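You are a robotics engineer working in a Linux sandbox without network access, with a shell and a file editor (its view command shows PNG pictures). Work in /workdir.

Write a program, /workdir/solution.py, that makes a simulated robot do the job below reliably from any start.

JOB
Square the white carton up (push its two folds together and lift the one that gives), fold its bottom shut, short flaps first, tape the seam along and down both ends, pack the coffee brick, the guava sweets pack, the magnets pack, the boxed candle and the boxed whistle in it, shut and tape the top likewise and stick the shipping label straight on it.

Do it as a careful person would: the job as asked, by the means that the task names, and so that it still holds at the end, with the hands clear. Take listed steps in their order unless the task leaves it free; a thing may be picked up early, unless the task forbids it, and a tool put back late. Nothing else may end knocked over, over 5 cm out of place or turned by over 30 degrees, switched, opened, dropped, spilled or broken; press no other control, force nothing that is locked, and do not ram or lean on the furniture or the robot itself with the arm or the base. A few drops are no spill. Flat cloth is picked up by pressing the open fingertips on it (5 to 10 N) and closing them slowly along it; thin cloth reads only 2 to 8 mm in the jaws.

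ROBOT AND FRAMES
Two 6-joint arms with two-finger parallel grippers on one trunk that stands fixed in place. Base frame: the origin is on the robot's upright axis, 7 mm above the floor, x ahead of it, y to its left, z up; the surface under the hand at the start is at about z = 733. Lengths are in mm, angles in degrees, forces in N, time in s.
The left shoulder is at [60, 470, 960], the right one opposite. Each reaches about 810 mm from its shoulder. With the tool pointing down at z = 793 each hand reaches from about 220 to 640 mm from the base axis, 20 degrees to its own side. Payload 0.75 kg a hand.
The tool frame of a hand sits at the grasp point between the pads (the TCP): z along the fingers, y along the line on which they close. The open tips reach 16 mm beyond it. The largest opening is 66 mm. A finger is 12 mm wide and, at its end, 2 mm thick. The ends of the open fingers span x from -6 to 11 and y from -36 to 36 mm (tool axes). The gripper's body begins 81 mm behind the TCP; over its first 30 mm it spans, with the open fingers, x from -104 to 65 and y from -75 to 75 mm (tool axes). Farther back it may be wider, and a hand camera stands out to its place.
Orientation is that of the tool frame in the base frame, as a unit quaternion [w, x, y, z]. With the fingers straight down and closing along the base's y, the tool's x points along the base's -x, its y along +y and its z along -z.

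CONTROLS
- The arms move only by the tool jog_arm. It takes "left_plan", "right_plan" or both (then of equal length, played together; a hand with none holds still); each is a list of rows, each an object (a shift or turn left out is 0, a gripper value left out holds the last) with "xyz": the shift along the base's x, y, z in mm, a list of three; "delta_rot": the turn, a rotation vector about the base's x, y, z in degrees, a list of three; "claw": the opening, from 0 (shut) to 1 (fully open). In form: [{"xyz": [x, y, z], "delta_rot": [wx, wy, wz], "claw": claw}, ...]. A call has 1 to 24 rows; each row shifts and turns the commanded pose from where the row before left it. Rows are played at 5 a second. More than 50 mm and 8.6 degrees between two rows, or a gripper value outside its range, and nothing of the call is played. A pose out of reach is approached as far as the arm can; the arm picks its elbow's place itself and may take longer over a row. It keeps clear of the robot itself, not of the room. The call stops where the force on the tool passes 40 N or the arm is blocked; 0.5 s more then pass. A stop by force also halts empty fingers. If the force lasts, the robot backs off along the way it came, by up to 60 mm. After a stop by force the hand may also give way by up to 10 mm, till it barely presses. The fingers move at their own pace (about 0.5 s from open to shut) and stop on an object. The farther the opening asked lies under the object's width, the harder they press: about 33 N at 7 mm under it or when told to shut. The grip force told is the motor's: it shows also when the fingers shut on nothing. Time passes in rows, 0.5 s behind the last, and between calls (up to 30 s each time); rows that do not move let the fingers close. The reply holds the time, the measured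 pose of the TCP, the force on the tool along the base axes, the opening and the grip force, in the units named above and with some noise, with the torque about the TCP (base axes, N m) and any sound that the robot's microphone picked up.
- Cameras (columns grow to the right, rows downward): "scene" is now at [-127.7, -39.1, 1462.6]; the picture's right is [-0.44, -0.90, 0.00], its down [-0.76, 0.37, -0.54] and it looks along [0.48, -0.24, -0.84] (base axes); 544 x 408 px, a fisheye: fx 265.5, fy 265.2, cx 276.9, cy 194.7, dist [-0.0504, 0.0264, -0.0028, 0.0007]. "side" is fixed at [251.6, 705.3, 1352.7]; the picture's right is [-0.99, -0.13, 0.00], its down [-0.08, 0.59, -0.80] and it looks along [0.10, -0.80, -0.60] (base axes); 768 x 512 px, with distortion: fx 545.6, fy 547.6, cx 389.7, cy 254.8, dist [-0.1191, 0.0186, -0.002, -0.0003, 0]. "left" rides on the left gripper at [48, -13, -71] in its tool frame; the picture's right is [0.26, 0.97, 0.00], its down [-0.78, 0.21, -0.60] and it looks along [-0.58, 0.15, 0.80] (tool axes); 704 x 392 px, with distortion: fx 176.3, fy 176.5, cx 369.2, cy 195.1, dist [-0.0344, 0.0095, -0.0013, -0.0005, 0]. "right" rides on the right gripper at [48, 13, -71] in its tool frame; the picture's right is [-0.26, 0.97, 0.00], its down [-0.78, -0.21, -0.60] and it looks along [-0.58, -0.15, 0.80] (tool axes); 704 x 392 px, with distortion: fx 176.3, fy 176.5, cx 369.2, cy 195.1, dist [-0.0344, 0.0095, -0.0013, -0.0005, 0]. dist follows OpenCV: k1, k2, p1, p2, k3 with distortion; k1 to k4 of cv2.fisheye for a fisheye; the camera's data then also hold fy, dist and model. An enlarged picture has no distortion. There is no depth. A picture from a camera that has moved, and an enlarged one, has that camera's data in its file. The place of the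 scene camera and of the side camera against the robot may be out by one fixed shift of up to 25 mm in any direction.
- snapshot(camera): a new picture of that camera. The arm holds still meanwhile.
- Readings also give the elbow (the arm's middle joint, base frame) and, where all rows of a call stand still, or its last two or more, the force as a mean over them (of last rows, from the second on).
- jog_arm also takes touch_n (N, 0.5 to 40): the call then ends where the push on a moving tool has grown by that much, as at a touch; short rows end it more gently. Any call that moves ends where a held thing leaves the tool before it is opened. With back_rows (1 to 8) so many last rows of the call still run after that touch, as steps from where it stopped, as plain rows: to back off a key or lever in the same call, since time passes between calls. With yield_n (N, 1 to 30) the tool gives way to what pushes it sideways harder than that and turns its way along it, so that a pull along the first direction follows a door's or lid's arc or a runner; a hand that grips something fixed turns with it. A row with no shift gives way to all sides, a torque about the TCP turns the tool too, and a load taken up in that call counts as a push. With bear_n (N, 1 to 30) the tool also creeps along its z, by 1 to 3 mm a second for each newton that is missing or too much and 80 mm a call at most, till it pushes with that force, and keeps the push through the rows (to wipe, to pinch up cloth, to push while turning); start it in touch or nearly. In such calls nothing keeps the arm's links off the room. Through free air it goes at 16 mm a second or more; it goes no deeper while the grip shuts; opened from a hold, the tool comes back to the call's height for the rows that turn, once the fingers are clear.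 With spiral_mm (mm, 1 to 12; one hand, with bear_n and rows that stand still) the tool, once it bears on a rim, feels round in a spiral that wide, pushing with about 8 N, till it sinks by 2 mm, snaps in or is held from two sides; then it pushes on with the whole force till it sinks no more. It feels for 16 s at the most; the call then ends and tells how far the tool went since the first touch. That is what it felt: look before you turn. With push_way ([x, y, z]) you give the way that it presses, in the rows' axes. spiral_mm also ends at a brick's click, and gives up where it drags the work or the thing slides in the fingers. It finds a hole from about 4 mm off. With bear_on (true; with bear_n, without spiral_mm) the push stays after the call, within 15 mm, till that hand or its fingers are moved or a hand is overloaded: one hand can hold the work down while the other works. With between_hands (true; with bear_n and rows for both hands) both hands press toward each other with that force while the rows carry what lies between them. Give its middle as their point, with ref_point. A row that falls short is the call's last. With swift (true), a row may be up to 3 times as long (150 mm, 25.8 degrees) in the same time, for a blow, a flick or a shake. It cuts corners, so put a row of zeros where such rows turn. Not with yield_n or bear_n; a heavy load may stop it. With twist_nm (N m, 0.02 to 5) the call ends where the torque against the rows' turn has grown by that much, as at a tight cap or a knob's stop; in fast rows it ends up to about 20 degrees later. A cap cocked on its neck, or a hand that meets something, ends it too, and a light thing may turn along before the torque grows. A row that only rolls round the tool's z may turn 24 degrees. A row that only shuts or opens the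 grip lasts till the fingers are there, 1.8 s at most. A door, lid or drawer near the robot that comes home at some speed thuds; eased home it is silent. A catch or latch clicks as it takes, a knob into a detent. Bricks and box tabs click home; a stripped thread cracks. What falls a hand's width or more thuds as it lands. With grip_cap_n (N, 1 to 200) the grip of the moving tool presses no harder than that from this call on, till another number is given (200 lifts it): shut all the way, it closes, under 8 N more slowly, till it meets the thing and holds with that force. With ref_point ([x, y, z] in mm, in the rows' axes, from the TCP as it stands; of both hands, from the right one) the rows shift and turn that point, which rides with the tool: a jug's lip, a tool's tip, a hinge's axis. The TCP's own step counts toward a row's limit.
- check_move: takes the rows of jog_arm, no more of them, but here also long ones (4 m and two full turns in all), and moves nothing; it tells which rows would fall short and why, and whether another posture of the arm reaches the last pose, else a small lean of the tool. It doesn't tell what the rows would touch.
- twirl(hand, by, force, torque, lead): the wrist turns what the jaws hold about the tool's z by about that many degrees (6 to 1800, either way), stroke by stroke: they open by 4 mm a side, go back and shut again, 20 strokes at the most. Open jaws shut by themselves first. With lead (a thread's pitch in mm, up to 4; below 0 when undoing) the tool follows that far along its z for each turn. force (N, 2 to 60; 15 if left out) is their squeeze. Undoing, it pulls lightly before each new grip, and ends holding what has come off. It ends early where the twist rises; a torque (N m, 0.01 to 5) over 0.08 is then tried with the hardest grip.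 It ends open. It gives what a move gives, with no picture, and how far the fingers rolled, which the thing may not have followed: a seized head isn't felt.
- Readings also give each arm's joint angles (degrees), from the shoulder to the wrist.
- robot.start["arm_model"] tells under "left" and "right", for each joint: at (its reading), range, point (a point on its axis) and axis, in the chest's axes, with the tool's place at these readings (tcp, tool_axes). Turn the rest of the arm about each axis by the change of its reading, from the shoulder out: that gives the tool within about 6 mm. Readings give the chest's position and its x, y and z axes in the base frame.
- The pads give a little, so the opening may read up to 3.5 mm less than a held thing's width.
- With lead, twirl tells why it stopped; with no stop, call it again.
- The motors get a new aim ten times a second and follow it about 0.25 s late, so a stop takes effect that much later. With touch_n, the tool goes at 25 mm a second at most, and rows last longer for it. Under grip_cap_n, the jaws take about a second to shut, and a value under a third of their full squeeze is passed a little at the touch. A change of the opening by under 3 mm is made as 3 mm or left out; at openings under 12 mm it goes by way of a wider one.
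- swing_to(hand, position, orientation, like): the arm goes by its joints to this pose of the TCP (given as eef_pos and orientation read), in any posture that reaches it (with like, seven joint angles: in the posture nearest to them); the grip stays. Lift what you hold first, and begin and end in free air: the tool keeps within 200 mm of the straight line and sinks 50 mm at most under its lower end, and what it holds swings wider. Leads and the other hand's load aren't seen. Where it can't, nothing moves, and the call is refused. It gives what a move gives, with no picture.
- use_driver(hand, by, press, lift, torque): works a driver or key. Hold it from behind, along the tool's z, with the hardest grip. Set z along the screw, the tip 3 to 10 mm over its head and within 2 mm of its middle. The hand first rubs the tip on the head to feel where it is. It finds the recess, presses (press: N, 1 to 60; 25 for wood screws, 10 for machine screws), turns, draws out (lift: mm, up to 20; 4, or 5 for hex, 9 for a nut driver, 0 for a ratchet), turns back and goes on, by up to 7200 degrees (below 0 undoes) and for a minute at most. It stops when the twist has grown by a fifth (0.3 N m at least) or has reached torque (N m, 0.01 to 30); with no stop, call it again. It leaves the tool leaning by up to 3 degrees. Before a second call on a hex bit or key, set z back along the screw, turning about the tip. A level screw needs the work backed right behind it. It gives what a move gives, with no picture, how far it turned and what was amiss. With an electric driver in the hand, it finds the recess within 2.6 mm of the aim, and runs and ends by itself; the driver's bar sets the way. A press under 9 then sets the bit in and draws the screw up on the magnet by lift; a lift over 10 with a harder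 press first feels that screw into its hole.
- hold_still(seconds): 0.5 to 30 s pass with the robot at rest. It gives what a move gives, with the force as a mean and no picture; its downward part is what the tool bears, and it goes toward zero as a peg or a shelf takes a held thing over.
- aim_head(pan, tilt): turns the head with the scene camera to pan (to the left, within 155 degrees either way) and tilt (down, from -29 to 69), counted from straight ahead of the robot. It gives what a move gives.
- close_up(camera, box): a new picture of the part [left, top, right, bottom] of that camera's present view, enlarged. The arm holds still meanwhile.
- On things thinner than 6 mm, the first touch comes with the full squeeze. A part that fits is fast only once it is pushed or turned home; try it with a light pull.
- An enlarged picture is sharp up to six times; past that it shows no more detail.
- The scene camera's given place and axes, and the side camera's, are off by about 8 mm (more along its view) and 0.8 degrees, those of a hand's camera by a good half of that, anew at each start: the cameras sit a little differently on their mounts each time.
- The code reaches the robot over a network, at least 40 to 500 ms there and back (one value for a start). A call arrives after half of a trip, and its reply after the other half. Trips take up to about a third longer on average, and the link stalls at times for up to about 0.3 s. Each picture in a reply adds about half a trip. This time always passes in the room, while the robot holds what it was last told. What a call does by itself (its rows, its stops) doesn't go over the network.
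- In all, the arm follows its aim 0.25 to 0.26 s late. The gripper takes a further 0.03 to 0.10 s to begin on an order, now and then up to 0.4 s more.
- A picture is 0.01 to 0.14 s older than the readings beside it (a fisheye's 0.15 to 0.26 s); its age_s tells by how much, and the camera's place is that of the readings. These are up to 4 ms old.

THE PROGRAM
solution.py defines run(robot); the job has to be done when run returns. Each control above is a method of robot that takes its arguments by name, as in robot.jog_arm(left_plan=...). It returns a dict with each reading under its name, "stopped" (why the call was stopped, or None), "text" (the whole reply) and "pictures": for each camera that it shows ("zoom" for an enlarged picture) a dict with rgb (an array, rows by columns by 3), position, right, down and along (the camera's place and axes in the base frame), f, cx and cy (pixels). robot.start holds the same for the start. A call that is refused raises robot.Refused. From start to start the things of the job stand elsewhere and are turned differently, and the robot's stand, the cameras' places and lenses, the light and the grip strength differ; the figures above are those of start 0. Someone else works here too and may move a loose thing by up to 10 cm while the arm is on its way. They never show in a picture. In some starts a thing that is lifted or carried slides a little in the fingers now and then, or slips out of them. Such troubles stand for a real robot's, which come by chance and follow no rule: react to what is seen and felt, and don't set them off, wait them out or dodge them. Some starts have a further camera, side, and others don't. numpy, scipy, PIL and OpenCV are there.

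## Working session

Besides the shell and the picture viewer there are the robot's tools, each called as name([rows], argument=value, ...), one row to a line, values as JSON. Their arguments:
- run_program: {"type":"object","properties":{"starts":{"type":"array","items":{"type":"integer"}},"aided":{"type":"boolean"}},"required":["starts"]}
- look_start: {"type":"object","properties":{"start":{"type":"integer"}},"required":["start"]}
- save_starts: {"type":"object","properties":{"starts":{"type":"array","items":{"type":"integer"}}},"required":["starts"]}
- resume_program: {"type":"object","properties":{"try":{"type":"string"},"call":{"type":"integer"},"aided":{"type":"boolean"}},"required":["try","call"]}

Start 0 reads:
time_s: 0.0
left_eef_pos: [319.4, 153.6, 1059.0]
left_orientation: [-0.003, 0.001, 1.0, 0.006]
left_force: [-0.3, 0.1, -0.6]
left_wrist_torque: [-0.01, -0.01, -0.03]
left_gripper_width: 66.1
left_gripper_force: 0.1
left_joint angles: [50.7, 10.3, 0.0, 77.0, 0.0, 93.5, 50.5]
left_elbow: [131.1, 383.1, 1244.9]
right_eef_pos: [270.0, -107.7, 1067.2]
right_orientation: [-0.003, 0.001, 1.0, -0.007]
right_force: [0.6, -1.4, -1.0]
right_wrist_torque: [0.02, -0.03, -0.03]
right_gripper_width: 66.1
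right_gripper_force: 0.1
right_joint angles: [59.9, 12.4, 0.0, 72.4, -0.1, 96.0, 59.9]
right_elbow: [120.9, -364.1, 1240.1]
chest position: [0.1, -0.1, 960.0]
chest axes: [[1.0, -0.0003, 0.0], [0.0003, 1.0, 0.0], [0.0, 0.0, 1.0]]
head pan, tilt: [-26.3, 57.5]
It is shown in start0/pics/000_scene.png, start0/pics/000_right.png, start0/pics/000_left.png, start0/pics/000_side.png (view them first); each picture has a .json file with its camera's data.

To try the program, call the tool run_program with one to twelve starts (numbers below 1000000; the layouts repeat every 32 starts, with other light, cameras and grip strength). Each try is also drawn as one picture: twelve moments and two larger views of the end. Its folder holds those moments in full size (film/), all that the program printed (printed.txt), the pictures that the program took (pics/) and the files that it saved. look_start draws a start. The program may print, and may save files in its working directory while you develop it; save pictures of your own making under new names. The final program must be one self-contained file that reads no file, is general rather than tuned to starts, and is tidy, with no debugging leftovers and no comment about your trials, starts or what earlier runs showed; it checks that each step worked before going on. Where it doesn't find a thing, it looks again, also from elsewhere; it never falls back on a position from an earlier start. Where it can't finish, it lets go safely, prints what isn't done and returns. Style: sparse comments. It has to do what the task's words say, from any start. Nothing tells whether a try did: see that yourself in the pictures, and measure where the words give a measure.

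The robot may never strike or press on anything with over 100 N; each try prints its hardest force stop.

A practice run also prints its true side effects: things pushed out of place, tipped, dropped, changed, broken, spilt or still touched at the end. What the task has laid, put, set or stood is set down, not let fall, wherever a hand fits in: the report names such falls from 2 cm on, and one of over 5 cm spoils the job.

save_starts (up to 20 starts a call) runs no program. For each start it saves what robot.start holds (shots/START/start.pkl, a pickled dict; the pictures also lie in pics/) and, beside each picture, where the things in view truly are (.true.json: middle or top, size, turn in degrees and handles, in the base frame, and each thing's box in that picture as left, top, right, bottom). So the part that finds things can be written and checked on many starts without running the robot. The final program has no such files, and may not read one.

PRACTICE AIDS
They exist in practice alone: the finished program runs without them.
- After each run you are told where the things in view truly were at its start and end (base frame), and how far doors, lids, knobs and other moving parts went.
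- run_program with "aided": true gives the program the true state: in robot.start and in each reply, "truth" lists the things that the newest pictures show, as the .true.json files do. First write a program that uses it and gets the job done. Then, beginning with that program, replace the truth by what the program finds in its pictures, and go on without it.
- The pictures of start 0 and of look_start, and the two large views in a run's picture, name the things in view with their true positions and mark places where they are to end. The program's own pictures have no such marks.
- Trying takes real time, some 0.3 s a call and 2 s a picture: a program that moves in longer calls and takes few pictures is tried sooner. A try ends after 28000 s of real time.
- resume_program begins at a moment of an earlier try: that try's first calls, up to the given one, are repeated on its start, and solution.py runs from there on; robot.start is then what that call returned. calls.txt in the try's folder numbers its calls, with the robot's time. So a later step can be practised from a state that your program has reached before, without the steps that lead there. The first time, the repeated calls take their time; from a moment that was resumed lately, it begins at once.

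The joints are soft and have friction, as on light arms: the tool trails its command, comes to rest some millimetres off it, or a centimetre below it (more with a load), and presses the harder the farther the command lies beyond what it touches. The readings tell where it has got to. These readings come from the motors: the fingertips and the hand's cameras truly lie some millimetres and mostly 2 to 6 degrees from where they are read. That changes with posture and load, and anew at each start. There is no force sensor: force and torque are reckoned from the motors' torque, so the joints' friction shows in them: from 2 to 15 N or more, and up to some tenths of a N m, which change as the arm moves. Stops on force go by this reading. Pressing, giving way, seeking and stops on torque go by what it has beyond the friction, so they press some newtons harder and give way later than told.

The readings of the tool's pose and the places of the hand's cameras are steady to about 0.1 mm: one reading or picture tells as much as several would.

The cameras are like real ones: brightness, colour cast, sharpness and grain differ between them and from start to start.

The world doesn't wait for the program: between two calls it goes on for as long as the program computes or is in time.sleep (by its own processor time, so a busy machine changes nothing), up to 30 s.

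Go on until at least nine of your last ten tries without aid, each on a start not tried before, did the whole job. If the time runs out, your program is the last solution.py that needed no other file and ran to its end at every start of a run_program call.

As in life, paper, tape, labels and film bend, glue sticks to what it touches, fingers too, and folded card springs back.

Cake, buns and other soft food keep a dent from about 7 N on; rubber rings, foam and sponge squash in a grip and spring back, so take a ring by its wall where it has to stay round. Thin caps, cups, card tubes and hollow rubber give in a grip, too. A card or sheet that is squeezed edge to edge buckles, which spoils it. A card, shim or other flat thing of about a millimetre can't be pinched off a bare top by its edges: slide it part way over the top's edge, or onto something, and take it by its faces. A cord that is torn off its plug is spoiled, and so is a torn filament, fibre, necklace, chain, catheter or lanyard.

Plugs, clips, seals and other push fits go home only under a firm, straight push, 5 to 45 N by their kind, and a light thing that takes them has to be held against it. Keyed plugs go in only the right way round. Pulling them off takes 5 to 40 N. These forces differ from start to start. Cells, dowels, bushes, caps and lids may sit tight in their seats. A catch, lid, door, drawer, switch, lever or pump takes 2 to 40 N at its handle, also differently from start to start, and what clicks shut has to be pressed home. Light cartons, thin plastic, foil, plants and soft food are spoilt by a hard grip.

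```bash
cd /workdir; ls -laR . | head -50; for f in start0/pics/*.json; do echo $f; cat $f; echo; done; nproc; free -g; python3 -V
```

```text
.:
total 16
drwxr-xr-x  4 agent agent 4096 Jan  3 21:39 .
drwxr-xr-x 22 root  root  4096 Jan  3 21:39 ..
drwxr-xr-x  2 agent agent 4096 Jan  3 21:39 pics
drwxr-xr-x  3 agent agent 4096 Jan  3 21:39 start0

./pics:
total 8
drwxr-xr-x 2 agent agent 4096 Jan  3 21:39 .
drwxr-xr-x 4 agent agent 4096 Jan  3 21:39 ..

./start0:
total 12
drwxr-xr-x 3 agent agent 4096 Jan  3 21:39 .
drwxr-xr-x 4 agent agent 4096 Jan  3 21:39 ..
drwxr-xr-x 2 agent agent 4096 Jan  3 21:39 pics

./start0/pics:
total 1740
drwxr-xr-x 2 agent agent   4096 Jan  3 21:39 .
drwxr-xr-x 3 agent agent   4096 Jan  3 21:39 ..
-rw-r--r-- 1 agent agent    276 Jan  1  1970 000_left.json
-rw-r--r-- 1 agent agent 417389 Jan  1  1970 000_left.png
-rw-r--r-- 1 agent agent    278 Jan  1  1970 000_right.json
-rw-r--r-- 1 agent agent 394190 Jan  1  1970 000_right.png
-rw-r--r-- 1 agent agent    275 Jan  1  1970 000_scene.json
-rw-r--r-- 1 agent agent 360619 Jan  1  1970 000_scene.png
-rw-r--r-- 1 agent agent    275 Jan  1  1970 000_side.json
-rw-r--r-- 1 agent agent 575147 Jan  1  1970 000_side.png
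start0/pics/000_left.json
{"position": [271.8, 140.8, 1131.1], "right": [-0.2556, 0.9667, 0.0111], "down": [0.7803, 0.1994, 0.5928], "along": [0.5708, 0.1602, -0.8052], "f": 176.3, "cx": 369.2, "cy": 195.1, "fy": 176.5, "dist": [-0.0344, 0.0095, -0.0013, -0.0005, 0], "model": "radial", "age_s": 0.036}
start0/pics/000_right.json
{"position": [222.8, -93.2, 1139.1], "right": [0.2557, 0.9666, -0.0156], "down": [0.7789, -0.1965, 0.5955], "along": [0.5726, -0.1645, -0.8032], "f": 176.3, "cx": 369.2, "cy": 195.1, "fy": 176.5, "dist": [-0.0344, 0.0095, -0.0013, -0.0005, 0], "model": "radial", "age_s": 0.037}
start0/pics/000_scene.json
{"position": [-127.7, -39.1, 1462.6], "right": [-0.4426, -0.8967, 0.0], "down": [-0.7563, 0.3733, -0.5372], "along": [0.4817, -0.2378, -0.8434], "f": 265.5, "cx": 276.9, "cy": 194.7, "fy": 265.2, "dist": [-0.0504, 0.0264, -0.0028, 0.0007], "model": "fisheye", "age_s": 0.178}
start0/pics/000_side.json
{"position": [251.6, 705.3, 1352.7], "right": [-0.9914, -0.1308, 0.0], "down": [-0.0781, 0.5919, -0.8022], "along": [0.1049, -0.7953, -0.597], "f": 545.6, "cx": 389.7, "cy": 254.8, "fy": 547.6, "dist": [-0.1191, 0.0186, -0.002, -0.0003, 0], "model": "radial", "age_s": 0.016}
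2
               total        used        free      shared  buff/cache   available
Mem:               3           0           3           0           0           3
Swap:              0           0           0
Python 3.13.15
```

View /workdir/start0/pics/000_scene.png

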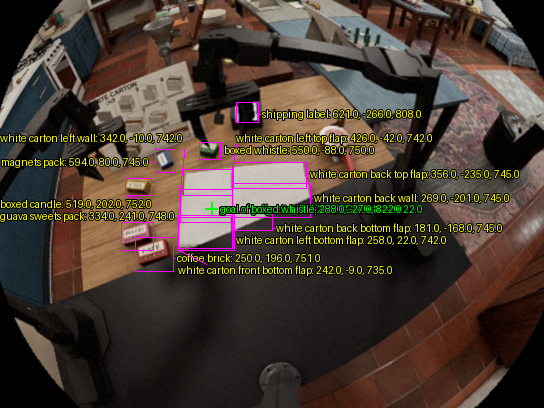

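View /workdir/start0/pics/000_side.png

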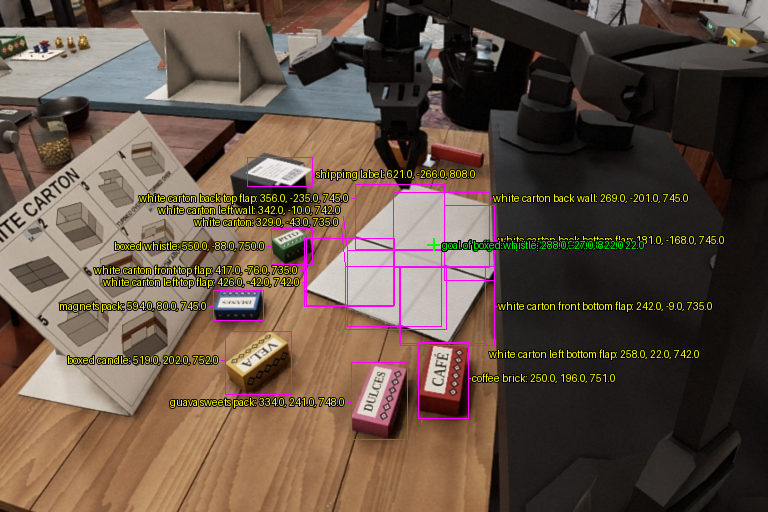

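View /workdir/start0/pics/000_left.png

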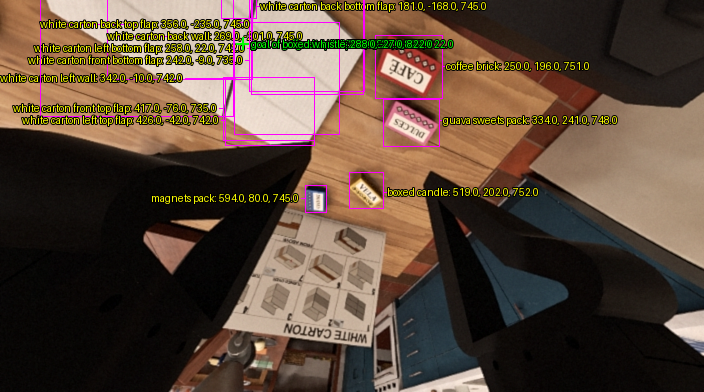

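View /workdir/start0/pics/000_right.png

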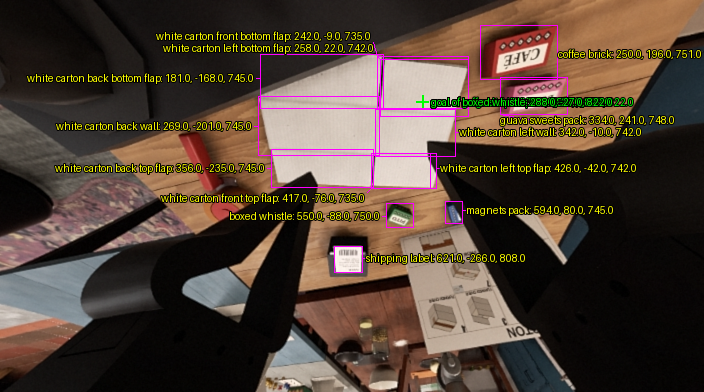

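save_starts(starts=[0,1,2,3,4,5,6,7,8,9,10,11,12,13,14,15])

```text
shots/0: start.pkl, pics/000_scene.true.json, pics/000_right.true.json, pics/000_left.true.json, pics/000_side.true.json
shots/1: start.pkl, pics/000_scene.true.json, pics/000_right.true.json, pics/000_left.true.json, pics/000_side.true.json
shots/2: start.pkl, pics/000_scene.true.json, pics/000_right.true.json, pics/000_left.true.json, pics/000_side.true.json
shots/3: start.pkl, pics/000_scene.true.json, pics/000_right.true.json, pics/000_left.true.json, pics/000_side.true.json
shots/4: start.pkl, pics/000_scene.true.json, pics/000_right.true.json, pics/000_left.true.json, pics/000_side.true.json
shots/5: start.pkl, pics/000_scene.true.json, pics/000_right.true.json, pics/000_left.true.json, pics/000_side.true.json
shots/6: start.pkl, pics/000_scene.true.json, pics/000_right.true.json, pics/000_left.true.json, pics/000_side.true.json
shots/7: start.pkl, pics/000_scene.true.json, pics/000_right.true.json, pics/000_left.true.json, pics/000_side.true.json
shots/8: start.pkl, pics/000_scene.true.json, pics/000_right.true.json, pics/000_left.true.json, pics/000_side.true.json
shots/9: start.pkl, pics/000_scene.true.json, pics/000_right.true.json, pics/000_left.true.json, pics/000_side.true.json
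shots/10: start.pkl, pics/000_scene.true.json, pics/000_right.true.json, pics/000_left.true.json, pics/000_side.true.json
shots/11: start.pkl, pics/000_scene.true.json, pics/000_right.true.json, pics/000_left.true.json, pics/000_side.true.json
shots/12: start.pkl, pics/000_scene.true.json, pics/000_right.true.json, pics/000_left.true.json, pics/000_side.true.json
shots/13: start.pkl, pics/000_scene.true.json, pics/000_right.true.json, pics/000_left.true.json, pics/000_side.true.json
shots/14: start.pkl, pics/000_scene.true.json, pics/000_right.true.json, pics/000_left.true.json, pics/000_side.true.json
shots/15: start.pkl, pics/000_scene.true.json, pics/000_right.true.json, pics/000_left.true.json, pics/000_side.true.json
```

```bash
cd /workdir; ls shots/0 shots/0/pics; cat shots/0/pics/000_right.true.json; echo; python3 -c "
import pickle
d=pickle.load(open('shots/0/start.pkl','rb'))
for k,v in d.items():
    if k=='pictures':
        for c,p in v.items(): print(c,{a:(b if a!='rgb' else b.shape) for a,b in p.items()})
    else: print(k,':',v)
"; pip list 2>/dev/null
```

```text
shots/0:
pics
start.pkl

shots/0/pics:
000_left.json
000_left.png
000_left.true.json
000_right.json
000_right.png
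000_right.true.json
000_scene.json
000_scene.png
000_scene.true.json
000_side.json
000_side.png
000_side.true.json
{"time_s": 0.0, "things": [{"name": "white carton", "centre": [329.0, -43.0, 735.0], "size": [240.0, 101.0, 4.0], "yaw": -111.0, "tilt": 0, "foot_top_z": [733.0, 737.0]}, {"name": "coffee brick", "centre": [250.0, 196.0, 751.0], "size": [100.0, 55.0, 36.0], "yaw": -95.0, "tilt": 0, "foot_top_z": [733.0, 769.0], "box": [480, 25, 557, 79]}, {"name": "white carton inside", "top": [288.0, -27.0, 822.0], "size": [228.0, 158.0], "yaw": -111.0}, {"name": "guava sweets pack", "centre": [334.0, 241.0, 748.0], "size": [100.0, 50.0, 30.0], "yaw": -98.0, "tilt": 0, "foot_top_z": [733.0, 763.0], "box": [500, 77, 567, 114]}, {"name": "magnets pack", "centre": [594.0, 80.0, 745.0], "size": [70.0, 50.0, 24.0], "yaw": 8.0, "tilt": 0, "foot_top_z": [733.0, 757.0], "box": [445, 201, 462, 223]}, {"name": "boxed candle", "centre": [519.0, 202.0, 752.0], "size": [85.0, 40.0, 38.0], "yaw": 58.0, "tilt": 0, "foot_top_z": [733.0, 771.0]}, {"name": "boxed whistle", "centre": [550.0, -88.0, 750.0], "size": [60.0, 45.0, 34.0], "yaw": -132.0, "tilt": 0, "foot_top_z": [733.0, 767.0], "box": [386, 203, 413, 227]}, {"name": "shipping label", "centre": [621.0, -266.0, 808.0], "size": [76.0, 114.0, 0.0], "yaw": -109.0, "tilt": 0, "foot_top_z": [808.0, 809.0], "box": [334, 246, 362, 272]}, {"name": "white carton back wall", "centre": [269.0, -201.0, 745.0], "moves": "turns", "axis": [-0.93, 0.36, 0.0], "pivot": [226.0, -314.0, 743.0], "now": 178.0, "shut_open": [90.0, 0.0], "box": [258, 96, 379, 155]}, {"name": "white carton back bottom flap", "centre": [181.0, -168.0, 745.0], "handles": [[135.0, -192.0, 745.0]], "moves": "turns", "axis": [-0.36, -0.93, 0.0], "pivot": [221.0, -183.0, 745.0],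 "now": 0.0, "shut_open": [90.0, 0.0], "box": [260, 54, 383, 108]}, {"name": "white carton left bottom flap", "centre": [258.0, 22.0, 742.0], "handles": [[216.0, 9.0, 743.0]], "moves": "turns", "axis": [-0.36, -0.93, 0.03], "pivot": [298.0, 7.0, 742.0], "now": 0.0, "shut_open": [90.0, 0.0], "box": [380, 59, 468, 116]}, {"name": "white carton front bottom flap", "centre": [242.0, -9.0, 735.0], "handles": [[223.0, 40.0, 735.0]], "moves": "turns", "axis": [0.36, 0.93, 0.0], "pivot": [282.0, -25.0, 735.0], "now": 0.0, "shut_open": [90.0, 0.0], "box": [377, 56, 468, 108]}, {"name": "white carton left wall", "centre": [342.0, -10.0, 742.0], "moves": "turns", "axis": [-0.93, 0.36, 0.0], "pivot": [311.0, -89.0, 743.0], "now": 2.0, "shut_open": [90.0, 0.0], "box": [375, 109, 455, 156]}, {"name": "white carton back top flap", "centre": [356.0, -235.0, 745.0], "handles": [[389.0, -247.0, 745.0]], "moves": "turns", "axis": [0.36, 0.93, 0.0], "pivot": [316.0, -220.0, 745.0], "now": 0.0, "shut_open": [90.0, 0.0], "box": [271, 149, 373, 187]}, {"name": "white carton front top flap", "centre": [417.0, -76.0, 735.0], "handles": [[449.0, -89.0, 735.0]], "moves": "turns", "axis": [-0.36, -0.93, 0.0], "pivot": [377.0, -61.0, 735.0], "now": 0.0, "shut_open": [90.0, 0.0], "box": [371, 153, 430, 188]}, {"name": "white carton left top flap", "centre": [426.0, -42.0, 742.0], "handles": [[458.0, -55.0, 742.0]], "moves": "turns", "axis": [0.36, 0.93, -0.03], "pivot": [386.0, -27.0, 742.0], "now": 0.0, "shut_open": [90.0, 0.0], "box": [373, 153, 436, 188]}]}
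stopped : None
text : time_s: 0.0
left_eef_pos: [319.4, 153.6, 1059.0]
left_orientation: [-0.003, 0.001, 1.0, 0.006]
left_force: [-0.3, 0.1, -0.6]
left_wrist_torque: [-0.01, -0.01, -0.03]
left_gripper_width: 66.1
left_gripper_force: 0.1
left_joint angles: [50.7, 10.3, 0.0, 77.0, 0.0, 93.5, 50.5]
left_elbow: [131.1, 383.1, 1244.9]
right_eef_pos: [270.0, -107.7, 1067.2]
right_orientation: [-0.003, 0.001, 1.0, -0.007]
right_force: [0.6, -1.4, -1.0]
right_wrist_torque: [0.02, -0.03, -0.03]
right_gripper_width: 66.1
right_gripper_force: 0.1
right_joint angles: [59.9, 12.4, 0.0, 72.4, -0.1, 96.0, 59.9]
right_elbow: [120.9, -364.1, 1240.1]
chest position: [0.1, -0.1, 960.0]
chest axes: [[1.0, -0.0003, 0.0], [0.0003, 1.0, 0.0], [0.0, 0.0, 1.0]]
head pan, tilt: [-26.3, 57.5]
time_s : 0.0
left_eef_pos : [319.4, 153.6, 1059.0]
left_orientation : [-0.003, 0.001, 1.0, 0.006]
left_force : [-0.3, 0.1, -0.6]
left_wrist_torque : [-0.01, -0.01, -0.03]
left_gripper_width : 66.1
left_gripper_force : 0.1
left_joint angles : [50.7, 10.3, 0.0, 77.0, 0.0, 93.5, 50.5]
left_elbow : [131.1, 383.1, 1244.9]
right_eef_pos : [270.0, -107.7, 1067.2]
right_orientation : [-0.003, 0.001, 1.0, -0.007]
right_force : [0.6, -1.4, -1.0]
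right_wrist_torque : [0.02, -0.03, -0.03]
right_gripper_width : 66.1
right_gripper_force : 0.1
right_joint angles : [59.9, 12.4, 0.0, 72.4, -0.1, 96.0, 59.9]
right_elbow : [120.9, -364.1, 1240.1]
chest position : [0.1, -0.1, 960.0]
chest axes : [[1.0, -0.0003, 0.0], [0.0003, 1.0, 0.0], [0.0, 0.0, 1.0]]
head pan, tilt : [-26.3, 57.5]
scene {'position': array([-127.7,  -39.1, 1462.6]), 'right': array([-0.4426, -0.8967,  0.    ]), 'down': array([-0.7563,  0.3733, -0.5372]), 'along': array([ 0.4817, -0.2378, -0.8434]), 'f': 265.5, 'cx': 276.9, 'cy': 194.7, 'fy': 265.2, 'dist': array([-0.0504,  0.0264, -0.0028,  0.0007]), 'model': 'fisheye', 'age_s': 0.178, 'rgb': (408, 544, 3)}
right {'position': array([ 222.8,  -93.2, 1139.1]), 'right': array([ 0.2557,  0.9666, -0.0156]), 'down': array([ 0.7789, -0.1965,  0.5955]), 'along': array([ 0.5726, -0.1645, -0.8032]), 'f': 176.3, 'cx': 369.2, 'cy': 195.1, 'fy': 176.5, 'dist': array([-0.0344,  0.0095, -0.0013, -0.0005,  0.    ]), 'model': 'radial', 'age_s': 0.037, 'rgb': (392, 704, 3)}
left {'position': array([ 271.8,  140.8, 1131.1]), 'right': array([-0.2556,  0.9667,  0.0111]), 'down': array([0.7803, 0.1994, 0.5928]), 'along': array([ 0.5708,  0.1602, -0.8052]), 'f': 176.3, 'cx': 369.2, 'cy': 195.1, 'fy': 176.5, 'dist': array([-0.0344,  0.0095, -0.0013, -0.0005,  0.    ]), 'model': 'radial', 'age_s': 0.036, 'rgb': (392, 704, 3)}
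side {'position': array([ 251.6,  705.3, 1352.7]), 'right': array([-0.9914, -0.1308,  0.    ]), 'down': array([-0.0781,  0.5919, -0.8022]), 'along': array([ 0.1049, -0.7953, -0.597 ]), 'f': 545.6, 'cx': 389.7, 'cy': 254.8, 'fy': 547.6, 'dist': array([-0.1191,  0.0186, -0.002 , -0.0003,  0.    ]), 'model': 'radial', 'age_s': 0.016, 'rgb': (512, 768, 3)}
arm_model : {'left': {'at': [50.67, 10.31, 0.0, 77.0, -0.05, 93.49, 50.54], 'range': [[-175.0, 175.0], [-104.0, 70.0], [0.0, 0.0], [2.0, 178.0], [-175.0, 175.0], [-105.0, 126.0], [-175.0, 175.0]], 'point': [[60.0, 470.0, -48.1], [60.0, 470.0, 0.0], [60.0, 470.0, 0.0], [131.2, 383.2, 284.5], [257.8, 228.6, 293.9], [321.1, 151.4, 298.6], [320.2, 152.6, 193.9]], 'axis': [[0.0, 0.0, -1.0], [0.7735, 0.6338, 0.0], [0.0, 0.0, 0.0], [0.7735, 0.6338, 0.0], [-0.6331, 0.7726, -0.047], [0.7735, 0.6338, 0.0009], [0.0082, -0.0114, 0.9999]], 'slides': [False, False, False, False, False, False, False], 'tcp': [319.5, 153.6, 98.9], 'tool_axes': [[-1.0, 0.0014, 0.0074], [0.0014, 0.9999, 0.0114], [-0.0074, 0.0114, -0.9999]]}, 'right': {'at': [59.95, 12.45, 0.0, 72.4, -0.09, 95.98, 59.93], 'range': [[-175.0, 175.0], [-104.0, 70.0], [0.0, 0.0], [2.0, 178.0], [-175.0, 175.0], [-105.0, 126.0], [-175.0, 175.0]], 'point': [[60.0, -470.0, -48.0], [60.0, -470.0, 0.0], [60.0, -470.0, 0.0], [121.5, -363.7, 280.1], [221.3, -191.3, 298.1], [271.1, -105.1, 307.1], [270.5, -106.5, 202.3]], 'axis': [[0.0, 0.0, 1.0], [-0.8656, 0.5008, 0.0], [0.0, 0.0, 0.0], [-0.8656, 0.5008, 0.0], [0.4988, 0.8621, 0.0898], [-0.8655, 0.5009, -0.0016], [-0.0059, -0.0133, -0.9999]], 'slides': [False, False, False, False, False, False, False], 'tcp': [270.0, -107.7, 107.3], 'tool_axes': [[-1.0, 0.0007, 0.0051], [0.0006, 0.9999, -0.0133], [-0.0051, -0.0133, -0.9999]]}}
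```

save_starts(starts=[16,17,18,19,20,21,22,23,24,25,26,27,28,29,30,31])

```text
shots/16: start.pkl, pics/000_scene.true.json, pics/000_right.true.json, pics/000_left.true.json, pics/000_side.true.json
shots/17: start.pkl, pics/000_scene.true.json, pics/000_right.true.json, pics/000_left.true.json, pics/000_side.true.json
shots/18: start.pkl, pics/000_scene.true.json, pics/000_right.true.json, pics/000_left.true.json, pics/000_side.true.json
shots/19: start.pkl, pics/000_scene.true.json, pics/000_right.true.json, pics/000_left.true.json, pics/000_side.true.json
shots/20: start.pkl, pics/000_scene.true.json, pics/000_right.true.json, pics/000_left.true.json, pics/000_side.true.json
shots/21: start.pkl, pics/000_scene.true.json, pics/000_right.true.json, pics/000_left.true.json, pics/000_side.true.json
shots/22: start.pkl, pics/000_scene.true.json, pics/000_right.true.json, pics/000_left.true.json, pics/000_side.true.json
shots/23: start.pkl, pics/000_scene.true.json, pics/000_right.true.json, pics/000_left.true.json, pics/000_side.true.json
shots/24: start.pkl, pics/000_scene.true.json, pics/000_right.true.json, pics/000_left.true.json, pics/000_side.true.json
shots/25: start.pkl, pics/000_scene.true.json, pics/000_right.true.json, pics/000_left.true.json, pics/000_side.true.json
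shots/26: start.pkl, pics/000_scene.true.json, pics/000_right.true.json, pics/000_left.true.json, pics/000_side.true.json
shots/27: start.pkl, pics/000_scene.true.json, pics/000_right.true.json, pics/000_left.true.json, pics/000_side.true.json
shots/28: start.pkl, pics/000_scene.true.json, pics/000_right.true.json, pics/000_left.true.json, pics/000_side.true.json
shots/29: start.pkl, pics/000_scene.true.json, pics/000_right.true.json, pics/000_left.true.json, pics/000_side.true.json
shots/30: start.pkl, pics/000_scene.true.json, pics/000_right.true.json, pics/000_left.true.json, pics/000_side.true.json
shots/31: start.pkl, pics/000_scene.true.json, pics/000_right.true.json, pics/000_left.true.json, pics/000_side.true.json
```

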